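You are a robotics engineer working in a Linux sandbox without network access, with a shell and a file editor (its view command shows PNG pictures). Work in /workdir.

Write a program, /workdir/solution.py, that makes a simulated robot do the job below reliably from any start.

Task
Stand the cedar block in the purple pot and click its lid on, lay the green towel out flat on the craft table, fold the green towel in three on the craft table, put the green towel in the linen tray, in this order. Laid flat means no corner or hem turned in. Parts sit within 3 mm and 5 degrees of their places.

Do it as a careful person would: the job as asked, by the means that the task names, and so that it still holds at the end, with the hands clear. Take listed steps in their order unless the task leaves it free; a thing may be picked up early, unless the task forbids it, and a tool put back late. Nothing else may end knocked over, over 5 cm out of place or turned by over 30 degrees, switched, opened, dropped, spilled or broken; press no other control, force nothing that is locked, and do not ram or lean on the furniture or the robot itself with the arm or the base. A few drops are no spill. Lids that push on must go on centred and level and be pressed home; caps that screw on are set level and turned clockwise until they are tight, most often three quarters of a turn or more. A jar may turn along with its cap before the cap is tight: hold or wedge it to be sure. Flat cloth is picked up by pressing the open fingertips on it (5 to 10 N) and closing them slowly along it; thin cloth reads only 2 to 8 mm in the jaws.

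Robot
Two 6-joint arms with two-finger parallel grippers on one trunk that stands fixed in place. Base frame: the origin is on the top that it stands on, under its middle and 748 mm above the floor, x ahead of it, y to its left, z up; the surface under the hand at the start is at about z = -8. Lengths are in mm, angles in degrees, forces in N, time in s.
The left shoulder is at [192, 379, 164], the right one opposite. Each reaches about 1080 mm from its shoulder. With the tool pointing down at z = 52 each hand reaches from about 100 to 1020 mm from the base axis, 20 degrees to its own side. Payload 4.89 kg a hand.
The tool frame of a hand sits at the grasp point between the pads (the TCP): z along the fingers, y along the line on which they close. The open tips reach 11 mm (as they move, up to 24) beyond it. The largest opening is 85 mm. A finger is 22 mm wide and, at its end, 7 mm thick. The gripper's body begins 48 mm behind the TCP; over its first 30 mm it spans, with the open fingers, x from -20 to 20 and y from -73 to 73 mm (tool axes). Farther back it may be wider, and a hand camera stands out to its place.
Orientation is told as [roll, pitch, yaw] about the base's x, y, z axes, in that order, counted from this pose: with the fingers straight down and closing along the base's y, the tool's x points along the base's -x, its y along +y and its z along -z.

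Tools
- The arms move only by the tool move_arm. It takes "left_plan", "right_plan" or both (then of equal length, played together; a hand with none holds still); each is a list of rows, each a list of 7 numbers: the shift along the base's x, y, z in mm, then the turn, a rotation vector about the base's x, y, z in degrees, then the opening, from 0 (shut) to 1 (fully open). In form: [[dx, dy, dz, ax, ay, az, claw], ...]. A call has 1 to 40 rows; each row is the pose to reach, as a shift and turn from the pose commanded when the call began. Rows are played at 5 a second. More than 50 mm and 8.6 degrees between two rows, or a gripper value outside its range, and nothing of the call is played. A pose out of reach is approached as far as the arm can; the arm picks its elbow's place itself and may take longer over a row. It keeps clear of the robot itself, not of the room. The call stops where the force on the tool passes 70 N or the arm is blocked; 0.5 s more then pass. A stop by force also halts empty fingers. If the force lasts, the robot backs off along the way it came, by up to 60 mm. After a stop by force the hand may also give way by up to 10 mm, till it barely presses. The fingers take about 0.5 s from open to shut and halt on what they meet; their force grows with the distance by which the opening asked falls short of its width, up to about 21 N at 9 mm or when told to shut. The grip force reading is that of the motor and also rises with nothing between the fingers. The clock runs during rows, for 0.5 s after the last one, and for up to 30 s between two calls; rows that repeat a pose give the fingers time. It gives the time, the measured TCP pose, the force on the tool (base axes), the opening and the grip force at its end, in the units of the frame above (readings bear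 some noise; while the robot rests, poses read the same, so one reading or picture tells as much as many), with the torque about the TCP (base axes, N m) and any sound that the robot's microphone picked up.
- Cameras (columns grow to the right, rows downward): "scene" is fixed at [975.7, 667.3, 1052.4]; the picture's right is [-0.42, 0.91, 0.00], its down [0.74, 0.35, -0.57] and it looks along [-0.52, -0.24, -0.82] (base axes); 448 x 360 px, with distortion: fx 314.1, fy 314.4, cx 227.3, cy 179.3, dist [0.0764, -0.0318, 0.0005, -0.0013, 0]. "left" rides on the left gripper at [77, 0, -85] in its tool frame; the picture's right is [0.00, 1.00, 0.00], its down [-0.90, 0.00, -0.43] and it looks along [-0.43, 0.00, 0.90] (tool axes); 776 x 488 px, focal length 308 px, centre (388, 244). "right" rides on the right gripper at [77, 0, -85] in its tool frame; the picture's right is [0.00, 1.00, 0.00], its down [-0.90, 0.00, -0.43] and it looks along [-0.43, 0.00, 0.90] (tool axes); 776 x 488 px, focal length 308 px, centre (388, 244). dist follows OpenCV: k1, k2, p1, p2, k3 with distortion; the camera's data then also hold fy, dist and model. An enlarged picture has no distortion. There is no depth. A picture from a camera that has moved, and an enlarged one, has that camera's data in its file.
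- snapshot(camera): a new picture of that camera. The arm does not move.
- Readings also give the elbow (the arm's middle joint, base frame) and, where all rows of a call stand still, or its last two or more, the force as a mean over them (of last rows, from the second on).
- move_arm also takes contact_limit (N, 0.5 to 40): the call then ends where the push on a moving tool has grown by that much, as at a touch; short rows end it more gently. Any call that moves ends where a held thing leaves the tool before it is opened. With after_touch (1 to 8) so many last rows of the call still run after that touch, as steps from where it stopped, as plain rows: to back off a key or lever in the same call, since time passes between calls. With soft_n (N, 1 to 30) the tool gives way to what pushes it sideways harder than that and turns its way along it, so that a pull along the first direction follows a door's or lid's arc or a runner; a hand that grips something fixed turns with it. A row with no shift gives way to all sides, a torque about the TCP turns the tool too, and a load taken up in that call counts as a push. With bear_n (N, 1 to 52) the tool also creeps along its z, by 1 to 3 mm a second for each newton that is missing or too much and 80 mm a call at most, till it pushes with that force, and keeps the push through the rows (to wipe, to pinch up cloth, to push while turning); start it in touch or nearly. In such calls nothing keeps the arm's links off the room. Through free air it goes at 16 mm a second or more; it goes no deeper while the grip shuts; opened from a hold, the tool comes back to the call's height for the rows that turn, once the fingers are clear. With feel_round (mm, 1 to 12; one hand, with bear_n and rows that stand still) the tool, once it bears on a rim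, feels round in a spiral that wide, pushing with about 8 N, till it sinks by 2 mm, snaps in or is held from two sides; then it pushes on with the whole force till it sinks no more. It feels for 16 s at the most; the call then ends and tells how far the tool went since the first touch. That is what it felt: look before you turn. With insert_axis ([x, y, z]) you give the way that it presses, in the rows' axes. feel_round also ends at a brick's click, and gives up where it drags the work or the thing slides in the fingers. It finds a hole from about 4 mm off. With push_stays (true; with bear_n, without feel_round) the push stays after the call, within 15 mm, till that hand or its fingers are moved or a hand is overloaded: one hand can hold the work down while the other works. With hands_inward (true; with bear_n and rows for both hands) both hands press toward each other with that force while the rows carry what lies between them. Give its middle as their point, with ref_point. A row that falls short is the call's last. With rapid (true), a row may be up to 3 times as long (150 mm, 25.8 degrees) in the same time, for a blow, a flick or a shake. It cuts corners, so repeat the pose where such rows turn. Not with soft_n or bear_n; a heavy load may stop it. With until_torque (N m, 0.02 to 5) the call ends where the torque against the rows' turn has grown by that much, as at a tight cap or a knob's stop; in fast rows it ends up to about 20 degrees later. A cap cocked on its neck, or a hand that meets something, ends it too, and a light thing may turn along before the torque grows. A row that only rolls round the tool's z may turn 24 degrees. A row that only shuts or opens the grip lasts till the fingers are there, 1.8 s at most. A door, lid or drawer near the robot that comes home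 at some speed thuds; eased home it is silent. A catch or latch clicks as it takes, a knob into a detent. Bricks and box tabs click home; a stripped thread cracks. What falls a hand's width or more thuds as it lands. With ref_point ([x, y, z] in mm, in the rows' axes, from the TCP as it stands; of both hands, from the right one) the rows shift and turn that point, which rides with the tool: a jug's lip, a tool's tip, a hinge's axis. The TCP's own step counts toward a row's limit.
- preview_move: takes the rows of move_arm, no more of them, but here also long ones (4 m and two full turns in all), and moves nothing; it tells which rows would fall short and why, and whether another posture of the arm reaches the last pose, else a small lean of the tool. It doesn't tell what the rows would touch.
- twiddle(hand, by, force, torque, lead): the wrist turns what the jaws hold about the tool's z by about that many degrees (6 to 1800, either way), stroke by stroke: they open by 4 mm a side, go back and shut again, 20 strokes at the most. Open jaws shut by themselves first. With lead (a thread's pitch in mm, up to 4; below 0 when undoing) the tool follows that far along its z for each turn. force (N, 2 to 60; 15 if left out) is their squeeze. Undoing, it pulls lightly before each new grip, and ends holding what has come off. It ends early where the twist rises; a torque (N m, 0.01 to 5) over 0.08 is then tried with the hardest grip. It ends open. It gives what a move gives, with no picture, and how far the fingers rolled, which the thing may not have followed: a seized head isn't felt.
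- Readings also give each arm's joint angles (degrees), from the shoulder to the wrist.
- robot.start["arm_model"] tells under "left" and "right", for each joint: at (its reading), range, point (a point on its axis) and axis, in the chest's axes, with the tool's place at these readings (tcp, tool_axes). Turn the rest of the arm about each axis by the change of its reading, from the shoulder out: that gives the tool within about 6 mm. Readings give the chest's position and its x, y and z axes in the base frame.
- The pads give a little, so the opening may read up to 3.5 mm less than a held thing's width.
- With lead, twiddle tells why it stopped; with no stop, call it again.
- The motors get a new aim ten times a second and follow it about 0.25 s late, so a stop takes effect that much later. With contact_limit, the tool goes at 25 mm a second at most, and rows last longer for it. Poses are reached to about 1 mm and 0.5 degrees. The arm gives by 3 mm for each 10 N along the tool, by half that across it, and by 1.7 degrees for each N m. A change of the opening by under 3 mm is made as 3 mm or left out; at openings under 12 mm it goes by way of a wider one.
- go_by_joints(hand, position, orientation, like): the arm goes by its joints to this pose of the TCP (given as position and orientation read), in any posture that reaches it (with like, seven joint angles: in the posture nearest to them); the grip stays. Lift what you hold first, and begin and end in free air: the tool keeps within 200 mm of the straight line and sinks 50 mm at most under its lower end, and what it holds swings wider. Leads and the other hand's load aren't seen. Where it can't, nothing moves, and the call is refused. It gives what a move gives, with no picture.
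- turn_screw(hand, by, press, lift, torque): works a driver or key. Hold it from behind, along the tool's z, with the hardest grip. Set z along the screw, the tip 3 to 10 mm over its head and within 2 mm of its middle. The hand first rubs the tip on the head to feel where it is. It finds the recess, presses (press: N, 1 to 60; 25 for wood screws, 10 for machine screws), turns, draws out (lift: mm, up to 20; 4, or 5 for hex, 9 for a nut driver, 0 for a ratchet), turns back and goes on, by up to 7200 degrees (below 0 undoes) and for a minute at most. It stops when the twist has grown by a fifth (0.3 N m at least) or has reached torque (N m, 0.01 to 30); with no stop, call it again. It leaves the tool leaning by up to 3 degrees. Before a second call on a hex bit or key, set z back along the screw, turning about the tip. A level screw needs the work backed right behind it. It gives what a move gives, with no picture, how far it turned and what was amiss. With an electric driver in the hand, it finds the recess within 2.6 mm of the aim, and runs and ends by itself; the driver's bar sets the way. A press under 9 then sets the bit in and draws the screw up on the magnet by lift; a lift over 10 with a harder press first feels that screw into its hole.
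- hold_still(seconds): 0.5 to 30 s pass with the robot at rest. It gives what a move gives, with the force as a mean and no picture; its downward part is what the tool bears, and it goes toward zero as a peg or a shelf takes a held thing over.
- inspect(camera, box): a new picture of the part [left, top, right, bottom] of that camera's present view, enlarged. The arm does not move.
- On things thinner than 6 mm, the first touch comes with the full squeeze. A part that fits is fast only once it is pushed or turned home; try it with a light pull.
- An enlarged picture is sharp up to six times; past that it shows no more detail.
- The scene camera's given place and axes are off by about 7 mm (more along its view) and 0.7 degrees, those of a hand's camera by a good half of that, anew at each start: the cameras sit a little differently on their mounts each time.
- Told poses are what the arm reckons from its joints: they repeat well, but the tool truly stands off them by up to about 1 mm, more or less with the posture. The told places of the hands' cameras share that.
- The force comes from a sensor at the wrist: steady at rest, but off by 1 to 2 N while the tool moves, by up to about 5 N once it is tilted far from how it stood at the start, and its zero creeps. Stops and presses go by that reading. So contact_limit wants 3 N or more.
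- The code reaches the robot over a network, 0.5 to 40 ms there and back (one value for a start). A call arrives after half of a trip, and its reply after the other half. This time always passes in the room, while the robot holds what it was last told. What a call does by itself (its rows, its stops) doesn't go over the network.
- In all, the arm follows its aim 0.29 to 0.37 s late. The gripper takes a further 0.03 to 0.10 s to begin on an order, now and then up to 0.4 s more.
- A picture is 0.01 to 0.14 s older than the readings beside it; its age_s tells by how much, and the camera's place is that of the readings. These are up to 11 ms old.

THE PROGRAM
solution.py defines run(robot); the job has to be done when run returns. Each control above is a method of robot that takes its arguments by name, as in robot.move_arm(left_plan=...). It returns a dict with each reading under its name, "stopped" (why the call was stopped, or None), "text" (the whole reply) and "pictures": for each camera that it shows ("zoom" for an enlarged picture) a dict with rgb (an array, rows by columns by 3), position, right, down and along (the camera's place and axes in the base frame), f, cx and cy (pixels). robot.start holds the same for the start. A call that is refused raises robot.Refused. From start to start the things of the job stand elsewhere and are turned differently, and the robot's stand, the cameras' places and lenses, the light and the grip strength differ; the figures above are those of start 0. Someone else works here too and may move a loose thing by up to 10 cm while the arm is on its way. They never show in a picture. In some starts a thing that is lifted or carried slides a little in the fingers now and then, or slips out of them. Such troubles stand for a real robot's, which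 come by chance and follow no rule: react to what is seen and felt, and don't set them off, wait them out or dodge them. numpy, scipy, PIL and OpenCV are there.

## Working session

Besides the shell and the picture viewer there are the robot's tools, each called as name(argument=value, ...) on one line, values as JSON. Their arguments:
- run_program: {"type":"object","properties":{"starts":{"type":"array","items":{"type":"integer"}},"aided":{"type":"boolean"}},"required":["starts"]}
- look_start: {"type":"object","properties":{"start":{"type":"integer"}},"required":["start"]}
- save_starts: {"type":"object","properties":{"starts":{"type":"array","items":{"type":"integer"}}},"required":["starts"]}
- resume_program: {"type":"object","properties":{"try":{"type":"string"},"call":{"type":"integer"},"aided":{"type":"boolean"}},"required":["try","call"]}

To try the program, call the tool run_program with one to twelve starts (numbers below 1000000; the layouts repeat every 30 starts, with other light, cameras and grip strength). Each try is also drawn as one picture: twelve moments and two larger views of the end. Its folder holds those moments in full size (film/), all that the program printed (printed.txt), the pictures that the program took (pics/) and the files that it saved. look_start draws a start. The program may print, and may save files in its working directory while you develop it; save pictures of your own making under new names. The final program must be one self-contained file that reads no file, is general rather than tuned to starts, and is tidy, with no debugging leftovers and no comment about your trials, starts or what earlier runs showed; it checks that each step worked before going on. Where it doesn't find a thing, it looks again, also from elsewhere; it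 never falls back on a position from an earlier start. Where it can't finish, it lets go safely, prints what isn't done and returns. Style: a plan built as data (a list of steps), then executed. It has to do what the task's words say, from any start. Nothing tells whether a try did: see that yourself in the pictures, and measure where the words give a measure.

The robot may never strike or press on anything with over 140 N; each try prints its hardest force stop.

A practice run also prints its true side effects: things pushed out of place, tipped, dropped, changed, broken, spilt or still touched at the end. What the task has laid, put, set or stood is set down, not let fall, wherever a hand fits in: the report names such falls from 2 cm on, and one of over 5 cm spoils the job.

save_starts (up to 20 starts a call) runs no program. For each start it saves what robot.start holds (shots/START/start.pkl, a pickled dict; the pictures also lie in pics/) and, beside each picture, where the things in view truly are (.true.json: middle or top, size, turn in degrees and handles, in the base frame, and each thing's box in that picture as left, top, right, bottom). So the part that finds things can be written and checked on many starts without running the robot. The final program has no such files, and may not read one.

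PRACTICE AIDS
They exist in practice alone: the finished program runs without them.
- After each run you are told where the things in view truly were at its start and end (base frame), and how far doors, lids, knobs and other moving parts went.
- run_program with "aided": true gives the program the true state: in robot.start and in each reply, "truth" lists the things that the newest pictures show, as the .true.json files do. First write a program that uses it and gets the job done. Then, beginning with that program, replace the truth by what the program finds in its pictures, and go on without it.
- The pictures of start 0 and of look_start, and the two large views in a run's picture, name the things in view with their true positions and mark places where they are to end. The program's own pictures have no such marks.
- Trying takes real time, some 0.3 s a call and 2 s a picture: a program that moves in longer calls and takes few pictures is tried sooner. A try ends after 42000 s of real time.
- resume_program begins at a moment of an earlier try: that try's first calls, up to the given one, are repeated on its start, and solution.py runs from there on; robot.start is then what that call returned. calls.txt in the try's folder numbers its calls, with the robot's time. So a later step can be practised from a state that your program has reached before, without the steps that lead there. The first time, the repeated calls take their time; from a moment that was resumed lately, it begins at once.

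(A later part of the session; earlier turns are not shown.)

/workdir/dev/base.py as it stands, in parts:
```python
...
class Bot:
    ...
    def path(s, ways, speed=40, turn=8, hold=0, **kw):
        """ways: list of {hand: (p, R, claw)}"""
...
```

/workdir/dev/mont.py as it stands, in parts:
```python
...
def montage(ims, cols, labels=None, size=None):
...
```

View /workdir/view/a.png

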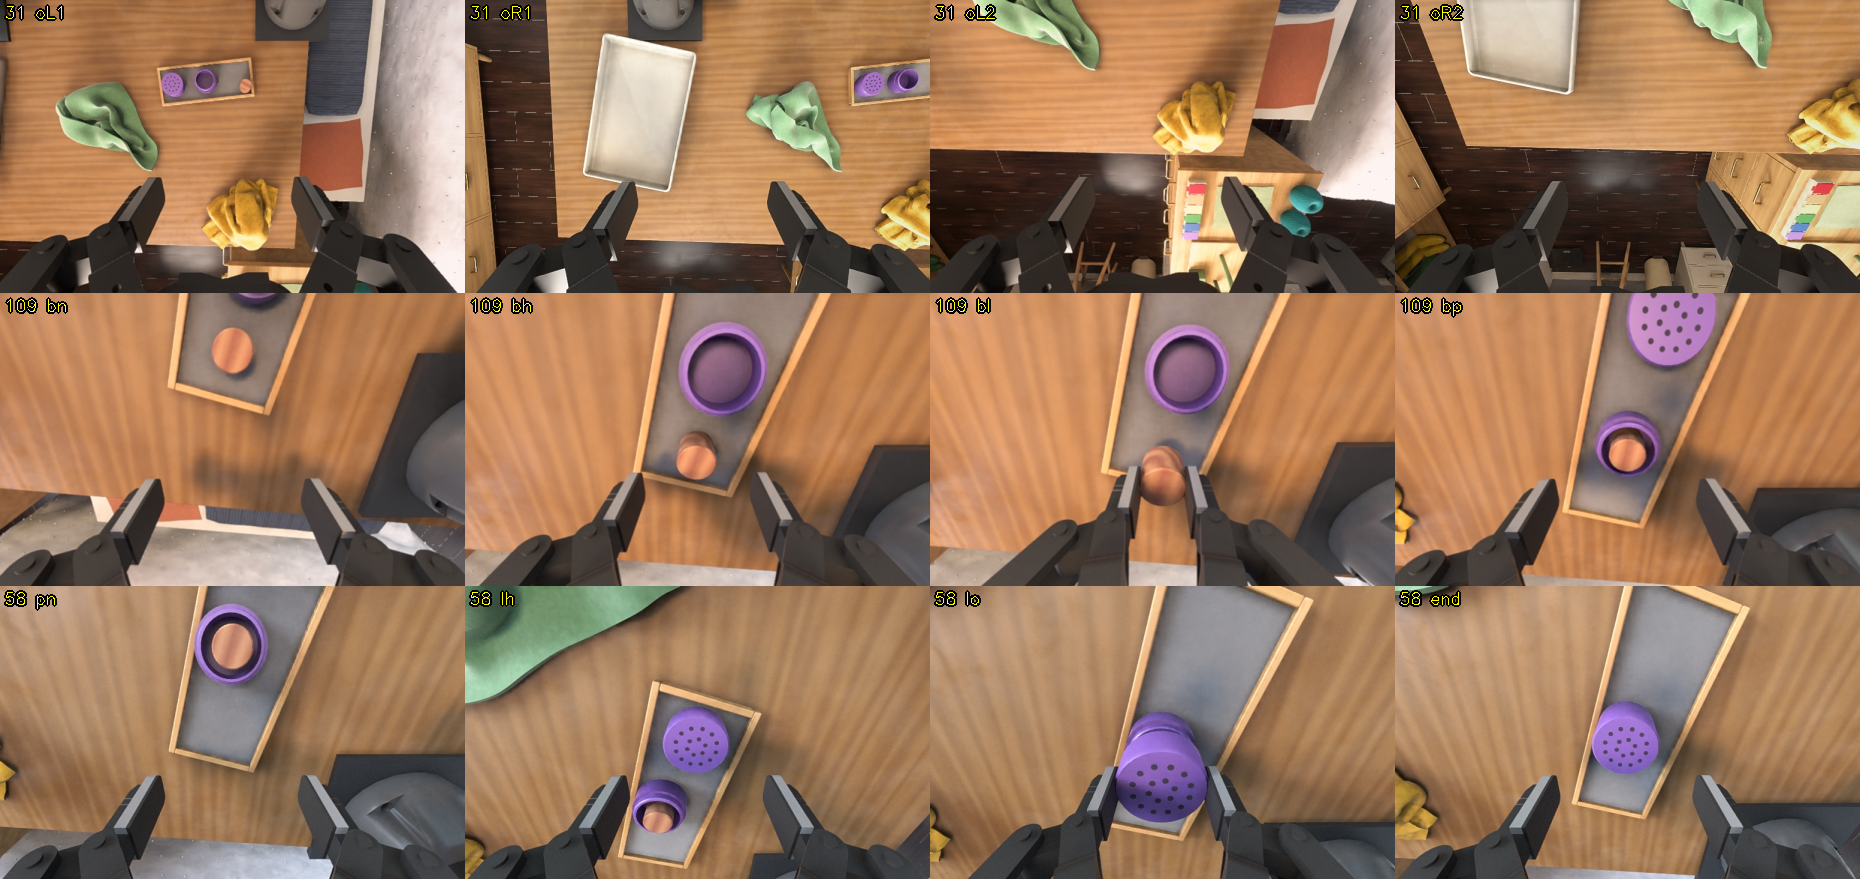

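```bash
cd /workdir && ls && ls dev runs && cat dev/base.py
```

```text
dev
pics
runs
shots
solution.py
start0
view
dev:
base.py
last.sh
mont.py
p1.py
p2.py
p3.py
p4.py
p5.py
p6.py
p7.py
p8.py

runs:
003_start0
004_start0
005_start0
005_start3
005_start6
005_start8
006_start15
006_start27
006_start7
006_start8
007_start8
008_start8
009_start8
010_start8
011_start8
012_start8
013_start109
013_start31
013_start32
013_start36
013_start40
013_start43
013_start53
013_start58
013_start77
013_start85
import math, time, pickle, json
import numpy as np, cv2
from scipy.spatial.transform import Rotation as Rot
R0 = np.diag([-1.0, 1.0, -1.0])
HANDS = ('left', 'right')
T0 = time.time()
def log(*a):
    with open('log.txt', 'a') as f: print(int(time.time()-T0), *a, file=f)
def ori(roll=0, pitch=0, yaw=0):
    return Rot.from_euler('xyz', [roll, pitch, yaw], degrees=True).as_matrix() @ R0
def unit(v):
    v = np.array(v, float); return v/np.linalg.norm(v)
def ang(v): return math.degrees(math.atan2(v[1], v[0]))
def lean(R, toward, deg):
    """tool's top leans toward this horizontal direction"""
    d = unit(toward[:2])
    return Rot.from_rotvec(np.radians(deg)*np.array([-d[1], d[0], 0])).as_matrix() @ R
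class Bot:
    def __init__(s, robot):
        s.r = robot; s.last = robot.start
        if 'left_opening' not in s.last: s.last = robot.hold_still(seconds=0.5)
        s.claw = {h: (min(1, s.last[h+'_opening']/85) if s.last[h+'_opening'] > 24 else 0.0) for h in HANDS}
    def pos(s, h): return np.array(s.last[h+'_position'], float)
    def rot(s, h): return ori(*s.last[h+'_orientation'])
    def towel(s):
        return find(s.last['truth'], 'green towel')
    def show(s, tag=''):
        l = s.last; t = s.towel()
        log(tag, 't', l['t'], (l['stopped'] or '')[:70], ' | '.join(f"{h[0]} {l[h+'_position']} F{l[h+'_contact_force']} op {l[h+'_opening']}" for h in HANDS))
        if t: log('      ', np.array(t['own_corners']).astype(int).tolist(), t['lies_open'], t['top_z'], {k: v for k, v in t.items() if k not in ('name','centre','corners','own_corners','lies_open','top_z')})
    def path(s, ways, speed=40, turn=8, hold=0, **kw):
        """ways: list of {hand: (p, R, claw)}"""
        hands = sorted({h for w in ways for h in w})
        cur = {h: (s.pos(h), s.rot(h), s.claw[h]) for h in hands}
        seq = []
        for w in ways:
            nxt = {h: tuple(c if v is None else v for v, c in zip(w.get(h, (None,)*3), cur[h])) for h in hands}
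            d = {h: (np.array(nxt[h][0], float)-cur[h][0], Rot.from_matrix(nxt[h][1] @ cur[h][1].T).as_rotvec(degrees=True)) for h in hands}
            n = max(1, *[math.ceil(max(np.linalg.norm(a)/speed, np.linalg.norm(b)/turn)) for a, b in d.values()])
            for i in range(1, n+1):
                u = i/n
                seq.append({h: (cur[h][0]+u*d[h][0], Rot.from_rotvec(u*d[h][1], degrees=True).as_matrix() @ cur[h][1], cur[h][2]+u*(nxt[h][2]-cur[h][2])) for h in hands})
            cur = seq[-1]
        seq += [seq[-1]]*hold
        while seq:
            part, seq = seq[:40], seq[40:]
            plans = {h+'_plan': [[*map(float, q[h][0]-s.pos(h)), *map(float, Rot.from_matrix(q[h][1] @ s.rot(h).T).as_rotvec(degrees=True)), float(np.clip(q[h][2],0,1))] for q in part] for h in hands}
            s.last = s.r.move_arm(**plans, **kw)
            for h in hands: s.claw[h] = part[-1][h][2]
            extra = [l for l in s.last['text'].split('\n') if not l.startswith(('left_', 'right_', 't:', 'chest', 'left joints', 'right joints'))]
            if extra: log('   TEXT', extra)
            if s.last['stopped']: break
        return s.last
    def go(s, **kw):
        return s.path([{h: kw.pop(h) for h in HANDS if h in kw}], **kw)
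    def snap(s, cam, name=None):
        r = s.r.snapshot(camera=cam)
        p = r['pictures'][cam]
        if 'truth' in r: s.last['truth'] = r['truth']
        if name: pickle.dump((p, r.get('truth')), open(name+'.pkl', 'wb'))
        return p, r
    def pinch(s, tg, zt, op=0.6, n=4, force=7, hover=60):
        """tg: {hand: (xy, R)}"""
        s.path([{h: ([*g, zt+hover], R, op) for h, (g, R) in tg.items()}, {h: ([*g, zt+31], R, op) for h, (g, R) in tg.items()}])
        s.path([{h: ([*g, zt+25], R, op) for h, (g, R) in tg.items()}], speed=5)
        s.last = s.r.move_arm(**{h+'_plan': [[0,0,0,0,0,0,op]]*2+[[0,0,0,0,0,0,op*(1-(i+1)/n)] for i in range(n)] for h in tg}, bear_n=force)
        for h in tg: s.claw[h] = 0
        s.show('pinch')
def find(truth, name):
    things = truth['things'] if isinstance(truth, dict) else truth
    for t in things:
        if t['name'] == name: return t
def near(a, ref, period=180):
    return (a-ref+period/2) % period - period/2 + ref
def tcp(tip, R): return np.array(tip, float) - 24*R[:, 2]
def low(R): return 11*abs(R[2, 0])
def pinch2(b, tg, zt, op=0.6, n=4, force=7):
    b.path([{h: (tcp([*g, zt+45], R), R, op) for h, (g, R) in tg.items()}, {h: (tcp([*g, zt+8+low(R)], R), R, op) for h, (g, R) in tg.items()}, {h: (tcp([*g, zt+1+low(R)], R), R, op) for h, (g, R) in tg.items()}])
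    b.last = b.r.move_arm(**{h+'_plan': [[0,0,0,0,0,0,op]]*2+[[0,0,0,0,0,0,op*(1-(i+1)/n)] for i in range(n)] for h in tg}, bear_n=force)
    for h in tg: b.claw[h] = 0
    b.show('pinch')
def fold(b, L, R, n, dist, zt, ztop, l0, l1, inx=15, iny=10, h=95):
    e = unit(L-R); yaw = ang(e)-90
    Rt = lambda a: lean(ori(0,0,yaw), n, a)
    g = {'left': L+inx*n-iny*e, 'right': R+inx*n+iny*e}
    pinch2(b, {k: (v, Rt(l0)) for k, v in g.items()}, zt)
    def w(s, z, a, c=None, out=0): return {k: (tcp([*(v+s*n+(out if k=='left' else -out)*e), z+low(Rt(a))], Rt(a)), Rt(a), c) for k, v in g.items()}
    D = dist-2*inx
    ways = []
    for u in np.linspace(0, 1, 13)[1:]:
        ways.append(w(D*(1-math.cos(math.pi*u))/2, zt+h*math.sin(math.pi*u)+u*(ztop+5-zt), l0+(l1-l0)*min(1, u*1.3)))
    b.path(ways[:6], speed=25); b.show('mid'); b.snap('left')
    b.path(ways[6:], speed=25); b.show('down'); b.snap('left')
    b.path([w(D, ztop+5, l1, 0.4)]); b.show('open')
    b.path([w(D, ztop+15, l1, 0.4, 10), w(D, ztop+90, l1, 0.4, 10), w(D, ztop+130, 0, 0.6, 10)]); b.show('free')
def pinch3(b, tg, zt, op=48, n=10, force=7):
    """tg: hand: (anchor xy of the inner finger, R, inward unit xy)"""
    def at(z): return {h: (tcp([*(g-d*op/2), z+low(R)], R), R, op/85) for h, (g, R, d) in tg.items()}
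    b.path([at(zt+45), at(zt+9), at(zt+2)])
    b.last = b.r.move_arm(**{h+'_plan': [[0,0,0,0,0,0,op/85]]*3+[[*map(float, d*op/2*(i+1)/n),0,0,0,0,op/85*(1-(i+1)/n)] for i in list(range(n))+[n-1]] for h, (g, R, d) in tg.items()}, bear_n=force)
    for h in tg: b.claw[h] = 0
    b.show('pinch')
def rot2(v, a):
    a = math.radians(a); return np.array([v[0]*math.cos(a)-v[1]*math.sin(a), v[0]*math.sin(a)+v[1]*math.cos(a)])
def fold2(b, L, R, n, dist, zt, ztop, phi, inx, iny, l0, l1, rel, back, twist=0, h=95, sweep=20, tilt=4, slack=3):
    e = unit(L-R); side = {'left': -e, 'right': e}; C = {'left': L, 'right': R}
    d = {k: math.cos(math.radians(phi))*n+math.sin(math.radians(phi))*side[k] for k in HANDS}
    sg = {k: np.sign(n[0]*side[k][1]-n[1]*side[k][0]) for k in HANDS}
    yaw = {k: near(ang(d[k])+90, -30 if k == 'left' else 30) for k in HANDS}
    Rt = lambda k, a, tw=0: lean(lean(ori(0,0,yaw[k]+sg[k]*tw), -d[k], tilt), n, a)
    g = {k: C[k]+inx*n+iny*side[k] for k in HANDS}
    pinch3(b, {k: (g[k], Rt(k, l0), d[k]) for k in HANDS}, zt)
    def w(s, z, a, tw, c=None, out=0): return {k: (tcp([*(v+s*n+(slack-out)*side[k]), z+low(Rt(k,a,tw))], Rt(k,a,tw)), Rt(k,a,tw), c) for k, v in g.items()}
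    D = dist-inx-back
    ways = []
    for u in np.linspace(0, 1, 13)[1:]:
        ways.append(w(D*(1-math.cos(math.pi*u))/2, zt+h*math.sin(math.pi*u)+u*(ztop+rel-zt), l0+(l1-l0)*min(1, u*1.5), twist*u))
    b.path(ways, speed=25); b.show('down'); b.r.inspect(camera='scene', box=[130, 150, 300, 300])
    b.path([w(D, ztop+rel, l1, twist, 0.3)]); b.show('open')
    b.path([w(D+sweep, ztop+rel+5, l1, twist, 0.3, 10), w(D+sweep, ztop+90, l1, twist, 0.3, 10), w(D, ztop+130, 0, 0, 0.6, 10)], speed=25); b.show('free')
    b.r.inspect(camera='scene', box=[130, 150, 300, 300])
```

```bash
cd /workdir && for f in p3 p4 p5 p6 p7 p8; do echo "#### $f"; cat dev/$f.py; done; cat dev/last.sh dev/mont.py
```

```text
#### p3
def run(robot):
    b = Bot(robot)
    T = robot.start['truth']
    tw = find(T, 'green towel'); c = np.array(tw['centre']); oc = np.array(tw['own_corners'])
    tray = find(T, 'linen tray'); zt = tray['foot_top_z'][0]
    y0 = (tray['centre'][1]+130 + find(T, 'vented lid')['centre'][1]-45)/2
    p = oc[3]; d = unit((c - p)[:2])
    b.go(left=([480, 400, 300], ori(), 1), right=([450, -300, 300], ori(), 1))
    b.pinch({'left': (p[:2]+20*d, ori(0, 0, near(ang(d)+90, 0)))}, zt, op=0.7)
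    yawA = near(ang(d)+90, 0)
    b.path([{'left': ([*c[:2], 300], None, None)}, {'left': ([300, y0+50, 620], None, None)}], speed=30)
    # lay in a line toward the far left
    s = np.array([250, y0-60]); u = unit([1, 0.6])
    R = ori(0, 0, yawA + near(ang(u)-ang(-d), 0, 360))
    b.path([{'left': ([*s, 620], R, None)}], speed=20); b.show('hang')
    b.path([{'left': ([*(s+20*u), 560], None, None)}, {'left': ([*(s+450*u), 200], None, None)}], speed=25); b.show('line')
    b.go(right=([330, y0-60, 330], ori(0, 10, 60), 1)); b.snap('right', 'line'); b.snap('scene')
    oc = np.array(b.towel()['own_corners']); p = oc[1]; d = unit((b.pos('left')-p)[:2])
    yawC = near(ang(d)+90, -45)
    b.pinch({'right': (p[:2]+20*d, ori(0, 0, yawC))}, zt, op=0.7)
    b.path([{'right': (b.pos('right')+[30, 20, 200], None, None)}, {'left': ([520, y0+260, 330], ori(), None), 'right': ([520, y0-160, 330], ori(), None)}], speed=30); b.show('both')
    b.go(left=([520, y0+330, 330], ori(), None), right=([520, y0-230, 330], ori(), None), speed=5, contact_limit=3); b.show('taut'); b.snap('scene')
    l, r = b.pos('left'), b.pos('right')
    l[1] -= 3; r[1] += 3
    b.path([{'left': ([640, l[1], 300], None, None), 'right': ([640, r[1], 300], None, None)}], speed=20)
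    b.path([{'left': ([620, l[1], 250], None, None), 'right': ([620, r[1], 250], None, None)}, {'left': ([400, l[1], 60], None, None), 'right': ([400, r[1], 60], None, None)}], speed=20); b.show('laid'); b.snap('scene')
    b.go(right=(None, None, 0.6)); b.go(right=(b.pos('right')+[0,0,100], None, 1))
    b.go(right=([480, y0-60, 350], ori(0, 10, 90), 1)); b.snap('right', 'diag'); b.show('end')
#### p4
def run(robot):
    b = Bot(robot); zt = -1; y0 = -45
    b.snap('right')
    oc = np.array(b.towel()['own_corners']); p = oc[2]
    e = unit((b.pos('left')-p)[:2]); d = np.array([[.707,-.707],[.707,.707]]) @ e
    yaw = near(ang(d)+90, -45)
    b.go(left=(b.pos('left')+[10,-5,0], None, None))
    b.pinch({'right': (p[:2]+15*d, ori(0, 0, yaw))}, zt, op=0.6)
    rot = near(90-ang(e), 0, 360); log('yaw', yaw, rot)
    b.path([{'right': (b.pos('right')+[0,0,150], None, None), 'left': (b.pos('left')+[30,-30,120], None, None)},
      {'left': ([540, y0+110, 540], ori(0,-20,0), None), 'right': ([540, y0-110, 540], ori(0,-20,0)@R0.T@ori(0,0,yaw+rot), None)}], speed=25); b.show('up'); b.snap('scene')
    b.go(left=([540, y0+170, 540], None, None), right=([540, y0-170, 540], None, None), speed=5, contact_limit=3); b.show('taut'); b.snap('scene')
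    l, r = b.pos('left')[1]-4, b.pos('right')[1]+4
    def w(x, z): return {'left': ([x, l, z], None, None), 'right': ([x, r, z], None, None)}
    b.path([w(700, 530)], speed=20); b.show('far'); b.snap('scene')
    b.path([w(690, 480), w(290, 90), w(190, 35)], speed=20); b.show('laid'); b.snap('scene')
    b.go(left=(None,None,0.5), right=(None,None,0.5))
    b.path([w(170, 60), w(170, 150)], speed=20); b.show('free')
    b.go(left=([400, 400, 300], ori(), 1), right=([430, y0, 350], ori(0, 10, 90), 1)); b.snap('right', 'flat'); b.show('end')
#### p5
def run(robot):
    b = Bot(robot); zt = -1; y0 = -45
    b.path([{h: (b.pos(h)+[10,0,40], None, None) for h in HANDS}, {h: (b.pos(h)+[120,0,100], ori(), None) for h in HANDS}]); b.show('away')
    for h, y in (('left', 60), ('left', 140), ('right', -60), ('right', -140)):
        for z in (30, 520):
            for yaw in (0, 90, -90):
                res = []
                for x in (220, 190, 160, 130):
                    r = robot.preview_move(**{h+'_plan': [[*map(float, np.array([300, y, z])-b.pos(h)), 0, 0, yaw, 0.5], [*map(float, np.array([x, y, z])-b.pos(h)), 0, 0, yaw, 0.5]]})
                    res.append(r['text'])
                log(h, y, z, yaw, [t[:150] for t in res])
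    b.snap('scene')
    oc = np.array(b.towel()['own_corners'])[:, :2]; L, R = oc[0], oc[1]
    e = unit(L-R); n = np.array([e[1], -e[0]]); yaw = ang(n)
    b.pinch({'left': (L-13*n-12*e, ori(0,0,yaw)), 'right': (R-13*n+12*e, ori(0,0,yaw))}, zt, op=0.6)
    b.snap('left')
    b.path([{h: (b.pos(h)+[-30,0,100], None, None) for h in HANDS}], speed=25); b.show('lift'); b.snap('left')
    W = 132
    def w(x, z, p=0): return {'left': ([x, y0+W, z], ori(0,p,0), None), 'right': ([x, y0-W, z], ori(0,p,0), None)}
    b.path([w(300, 545), w(220, 545)], speed=25); b.show('near'); b.snap('scene')
    b.path([w(230, 490), w(600, 100, 20), w(690, 32, 20)], speed=20); b.show('laid'); b.snap('scene')
    b.go(left=(None,None,0.5), right=(None,None,0.5))
    b.path([w(690, 60, 20), w(660, 150)], speed=20); b.show('free')
    b.go(left=([400, 400, 300], ori(), 1), right=([450, y0+40, 350], ori(0, 10, 90), 1)); b.snap('right', 'flat'); b.show('end')
#### p6
def run(robot):
    b = Bot(robot); zt = -1; y0 = -45
    b.go(left=([500, 150, 200], ori(), .6), right=([500, -200, 200], ori(), .6)); b.snap('scene')
    oc = np.array(b.towel()['own_corners'])[:, :2]
    n = unit(oc[2]+oc[3]-oc[0]-oc[1])
    fold2(b, oc[0], oc[1], n, 318, zt, zt+5, **V1)
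    oc = np.array(b.towel()['own_corners'])[:, :2]
    fold2(b, oc[3], oc[2], -n, 318, zt, zt+15, **V2)
#### p7
def run(robot):
    b = Bot(robot); zt = -1
    b.go(left=([450, 250, 250], ori(), .6), right=([450, -200, 150], ori(), .6))
    tray = np.array([335., -395]); u = rot2([1, 0], 4)
    c = np.array([443., -43]); Z = lambda: robot.inspect(camera='scene', box=[0, 100, 250, 300])
    if MODE == 1:
        d = np.array([0., 1]); R = lean(ori(0,0,0), -d, 10)
        pinch3(b, {'right': (np.array([443., -190+42]), R, d)}, zt+5, op=62, n=12, force=9); Z()
        Rt = lambda yaw, a: lean(ori(0,0,yaw), rot2(-d, yaw), a)
        w = lambda p, z, yaw, a, cl=None: {'right': (tcp([*p, z], Rt(yaw, a)), Rt(yaw, a), cl)}
        b.path([w([443,-130], 80, 0, 10), w([443, 60], 290, 0, 10), w([443, 60], 330, 0, 10)], speed=20); b.show('up'); Z()
        b.path([w(tray+20*u, 330, 94, 30), w(tray-150*u, 320, 94, 45)], speed=20, turn=5); b.show('over'); Z()
        b.path([w(tray-140*u, 265, 94, 45), w(tray+50*u, 70, 94, 45), w(tray+110*u, 22, 94, 25)], speed=15); b.show('down'); Z()
        b.path([w(tray+120*u, 22, 94, 20, 0.5), w(tray+125*u, 100, 94, 20, 0.5)]); b.show('free')
    else:
        d = np.array([-1., 0]); R = lean(ori(0,0,90), -d, 10)
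        pinch3(b, {'right': (np.array([533.-52, -43]), R, d)}, zt+5, op=72, n=12, force=9); Z()
        Rt = lambda yaw, a: lean(ori(0,0,90+yaw), rot2(-d, yaw), a)
        w = lambda p, z, yaw, a, cl=None: {'right': (tcp([*p, z], Rt(yaw, a)), Rt(yaw, a), cl)}
        v = rot2(u, -90)
        b.path([w([470,-43], 60, 0, 10), w([400, -43], 180, 0, 10), w([400, -43], 240, 0, 10)], speed=20); b.show('up'); Z()
        b.path([w(tray-70*v, 240, -86, 10)], speed=20, turn=5); b.show('over'); Z()
        b.path([w(tray-70*v, 160, -86, 10), w(tray+20*v, 60, -86, 20), w(tray+45*v, 22, -86, 20)], speed=15); b.show('down'); Z()
        b.path([w(tray+55*v, 22, -86, 15, 0.5), w(tray+60*v, 100, -86, 15, 0.5)]); b.show('free')
    b.go(right=([*(tray+[0,30]), 220], ori(0, 10, 90), 1)); b.snap('right'); Z(); b.show('end')
#### p8
def run(robot):
    b = Bot(robot); K = {}; shots = []
    def upd():
        for t in b.last['truth']:
            if t['name'] in ('moth guard pot','cedar block','vented lid','linen tray','green towel','small yellow t-shirt','little grey board'):
                if t['name'] in K and np.linalg.norm(np.array(t['centre'])-K[t['name']]['centre']) > 1.5: log('   moved', t['name'], K[t['name']]['centre'], t['centre'], t.get('tilt'), 'tcp', b.pos('left'))
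            K[t['name']] = t
    def S(tag, cam='left'):
        p, r = b.snap(cam); upd(); log(tag, b.last['t'], b.pos('left'), b.last['left_opening'], b.last['left_contact_force'])
        q = dict(p); q['rgb'] = cv2.imencode('.png', p['rgb'])[1]
        shots.append((tag, q, dict(K), b.pos(cam), b.rot(cam)))
    P = lambda n: np.array(K[n]['centre'][:2]+[K[n]['foot_top_z'][1]])
    upd()
    b.path([{h: ([*b.pos(h)[:2], 330], None, 1) for h in HANDS}, {'left': ([430, 260, 400], ori(0,20,0), 1), 'right': ([430, -330, 400], ori(0,20,0), 1)}], speed=48); S('oL1'); S('oR1', 'right')
    b.go(left=([560, 200, 400], ori(0,0,0), 1), right=([560, -270, 400], ori(0,0,0), 1)); S('oL2'); S('oR2', 'right')
    zt = K['linen tray']['foot_top_z'][0]
    lid = P('vented lid'); pot = P('moth guard pot')
    for i, (yaw, pitch, dist, off) in enumerate([(-90, 25, 150, 0), (-90, 0, 80, 0), (0, 0, 170, 40), (0, 35, 80, 0), (90, 0, 80, 0), (90, 25, 150, 0)]):
        R = ori(0, pitch, yaw); b.go(left=(lid-dist*R[:,2]-(off+25)*R[:,0], R, 1), hold=1); S(f'c{i}')
    b.go(left=([pot[0]+110, pot[1]+40, 40], ori(0,0,90), 0)); b.go(left=([pot[0]+110, pot[1]+40, 0], None, 0), speed=2, contact_limit=4); log('touch', b.pos('left')[2]-zt, b.last['left_contact_force'])
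    b.go(left=(b.pos('left')+[0,0,80], None, 1))
    R = ori(0,0,90); B = 'cedar block'
    b.go(left=(P(B)+[0,0,70]-77*R[:,0], R, 1), hold=1); S('bn')
    b.go(left=(P(B)+[0,0,40], R, 0.8), hold=1); S('bh')
    b.go(left=(P(B)+[0,0,40], R, 0.7)); b.go(left=(P(B)+[0,0,12], R, 0.7), speed=10); S('bd')
    b.go(left=(None, None, 0.2), hold=1); S('bg')
    b.go(left=(b.pos('left')+[0,0,33], None, None), speed=15); S('bl')
    pot = P('moth guard pot'); z = b.pos('left')[2]
    b.go(left=([*pot[:2], z], None, None), speed=20, hold=1); S('bo')
    b.go(left=(P('moth guard pot')+[0,0,20], None, None), speed=3, contact_limit=4); S('bi')
    b.go(left=(b.pos('left')+[0,0,1.5], None, None)); b.go(left=(None, None, 0.5)); b.go(left=(b.pos('left')+[0,0,35], None, 1), hold=1); S('bp')
    b.go(left=(P('moth guard pot')+[0,0,75]-77*R[:,0], R, 1), hold=1); S('pn')
    B = 'vented lid'
    b.go(left=(P(B)+[0,0,60], R, 1), hold=1); S('lh')
    b.go(left=(P(B)+[0,0,40], R, 1)); b.go(left=(P(B)+[0,0,7], R, 1), speed=10)
    b.go(left=(None, None, 0.5), hold=1); S('lg')
    b.go(left=(b.pos('left')+[0,0,40], None, None), speed=15); S('ll')
    pot = P('moth guard pot'); z = b.pos('left')[2]
    b.go(left=([*pot[:2], z], None, None), speed=20, hold=1); S('lo')
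    b.go(left=([*pot[:2], z-35], None, None), speed=2, contact_limit=5); S('li')
    b.go(left=(None, None, 0.9)); b.go(left=(b.pos('left')+[0,0,30], None, None)); b.go(left=(None, None, 0.0))
    b.go(left=(b.pos('left')-[0,0,30], None, None), speed=2, contact_limit=4); log('top', b.pos('left'))
    for f in (15, 30, 48):
        b.go(left=(None, None, None), hold=6, bear_n=f); log('press', f, b.pos('left'), b.last['left_contact_force'], [k for k in b.last if not k.startswith(('left', 'right'))])
    b.go(left=(b.pos('left')+[0,0,50], None, None)); b.go(left=(None, None, 1)); S('end')
    pickle.dump(shots, open('shots.pkl', 'wb'))
cd /workdir; d=$(ls -d runs/* | tail -1); sed -E 's/ F\[/F[/g; s/\.[0-9],/,/g; s/\.[0-9]\]/]/g' $d/log.txt | cut -c1-200 ; python3 dev/mont.py view/a.png ${2:-4} ${3:-400} $(ls $d/pics/*.png | tail -n ${1:-4}); tail -1 $d/calls.txt; date
import cv2, numpy as np, sys
def montage(ims, cols, labels=None, size=None):
    if size: ims=[cv2.resize(i,size,interpolation=cv2.INTER_AREA if i.shape[1]>size[0] else cv2.INTER_CUBIC) for i in ims]
    h=max(i.shape[0] for i in ims); w=max(i.shape[1] for i in ims)
    rows=(len(ims)+cols-1)//cols
    out=np.zeros((rows*h,cols*w,3),np.uint8)
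    for k,i in enumerate(ims):
        if i.ndim==2: i=cv2.cvtColor(i,cv2.COLOR_GRAY2BGR)
        y,x=(k//cols)*h,(k%cols)*w
        out[y:y+i.shape[0],x:x+i.shape[1]]=i
        if labels:
            cv2.putText(out,str(labels[k]),(x+4,y+18),0,0.55,(0,0,0),3); cv2.putText(out,str(labels[k]),(x+4,y+18),0,0.55,(0,255,255),1)
    return out
if __name__=='__main__':
    out=sys.argv[1]; cols=int(sys.argv[2]); w=int(sys.argv[3]); fs=sys.argv[4:]
    ims=[cv2.imread(f) for f in fs]
    ims=[cv2.resize(i,(w,int(i.shape[0]*w/i.shape[1])),interpolation=cv2.INTER_AREA if i.shape[1]>w else cv2.INTER_CUBIC) for i in ims]
    cv2.imwrite(out,montage(ims,cols,['/'.join(f.split('/')[-3:]).replace('/pics','').replace('.png','') for f in fs]))
```

```bash
cd /workdir && ls runs/013_start31 runs/013_start31/pics | head -60; cat shots/0/*.true.json 2>/dev/null | head -c 3000; ls shots/0 shots/0/* | head -20; python3 - <<'E'
import pickle,cv2,sys
sys.path.insert(0,'dev')
from mont import montage
ims=[];lab=[]
for s in (31,40,58):
    sh=pickle.load(open(f'runs/013_start{s}/shots.pkl','rb'))
    for t,p,K,tcp,R in sh[:4]:
        ims.append(cv2.imdecode(p['rgb'],1)[:,:,::-1].copy());lab.append(f'{s} {t}')
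cv2.imwrite('view/a.png',montage(ims,4,lab,(480,302)))
E
```

```text
runs/013_start31:
calls.txt
film
film.png
log.txt
pics
printed.txt
shots.pkl
solution.py

runs/013_start31/pics:
000_left.json
000_left.png
000_right.json
000_right.png
000_scene.json
000_scene.png
002_left.json
002_left.png
003_right.json
003_right.png
005_left.json
005_left.png
006_right.json
006_right.png
009_left.json
009_left.png
011_left.json
011_left.png
013_left.json
013_left.png
016_left.json
016_left.png
018_left.json
018_left.png
020_left.json
020_left.png
027_left.json
027_left.png
029_left.json
029_left.png
033_left.json
033_left.png
035_left.json
035_left.png
037_left.json
037_left.png
039_left.json
039_left.png
042_left.json
042_left.png
046_left.json
046_left.png
048_left.json
048_left.png
051_left.json
051_left.png
055_left.json
055_left.png
057_left.json
shots/0/start.pkl

shots/0:
pics
start.pkl

shots/0/pics:
000_left.json
000_left.png
000_left.true.json
000_right.json
000_right.png
000_right.true.json
000_scene.json
000_scene.png
000_scene.true.json
```

View /workdir/view/a.png

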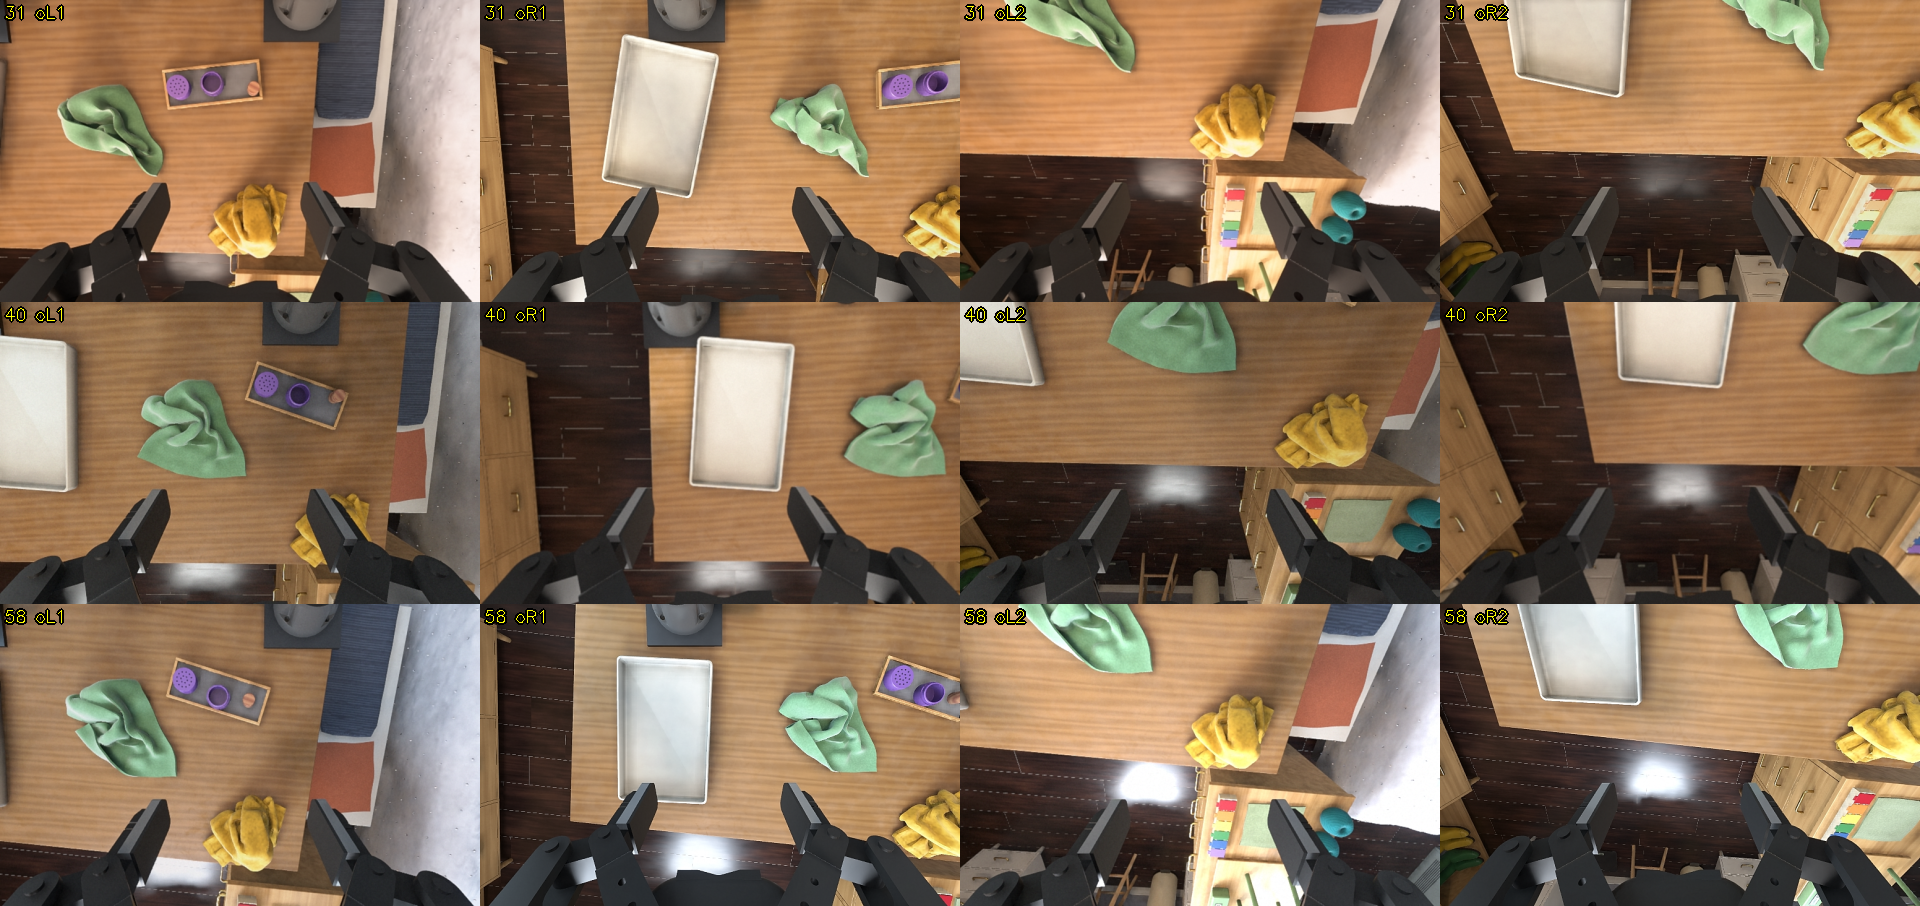

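```bash
cd /workdir && python3 - <<'E'
import pickle,cv2,sys
sys.path.insert(0,'dev')
from mont import montage
ims=[];lab=[]
for s in (40,):
    sh=pickle.load(open(f'runs/013_start{s}/shots.pkl','rb'))
    for t,p,K,tcp,R in sh[4:]:
        ims.append(cv2.imdecode(p['rgb'],1)[:,:,::-1].copy());lab.append(f'{s} {t}')
    print({k:v for k,v in p.items() if k!='rgb'})
    for k in ('moth guard pot','cedar block','vented lid','linen tray','green towel'): print(K[k])
cv2.imwrite('view/a.png',montage(ims[:20],4,lab,(480,302)))
E
```

```text
{'position': array([287.2, 336.7, 183.1]), 'right': array([-1.    , -0.0015, -0.0031]), 'down': array([-0.0027,  0.9019,  0.4318]), 'along': array([ 0.002 ,  0.4318, -0.9019]), 'f': 307.5, 'cx': 388.0, 'cy': 244.0, 'age_s': 0.132}
{'name': 'moth guard pot', 'centre': [289.0, 414.0, 12.0], 'size': [58.0, 58.0, 26.0], 'yaw': -108.0, 'tilt': 0, 'foot_top_z': [-1.0, 25.0]}
{'name': 'cedar block', 'centre': [289.0, 414.0, 18.0], 'size': [30.0, 30.0, 30.0], 'yaw': -133.0, 'tilt': 0, 'foot_top_z': [3.0, 33.0]}
{'name': 'vented lid', 'centre': [261.0, 332.0, 11.0], 'size': [58.0, 58.0, 23.0], 'yaw': -108.0, 'tilt': 0, 'foot_top_z': [-1.0, 22.0]}
{'name': 'linen tray', 'centre': [339.0, -274.0, 11.0], 'size': [236.0, 366.0, 35.0], 'yaw': -95.0, 'tilt': 0, 'foot_top_z': [-7.0, 28.0]}
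{'name': 'green towel', 'centre': [356.0, 133.0, 16.0], 'corners': [[495.0, 283.0, 6.0], [258.0, 195.0, 0.0], [291.0, 40.0, 6.0], [442.0, 1.0, 14.0]], 'top_z': 72.0, 'own_corners': [[288.0, 101.0, -4.0], [323.0, 28.0, -4.0], [442.0, 1.0, 14.0], [495.0, 283.0, 6.0]], 'lies_open': 0.34}
```

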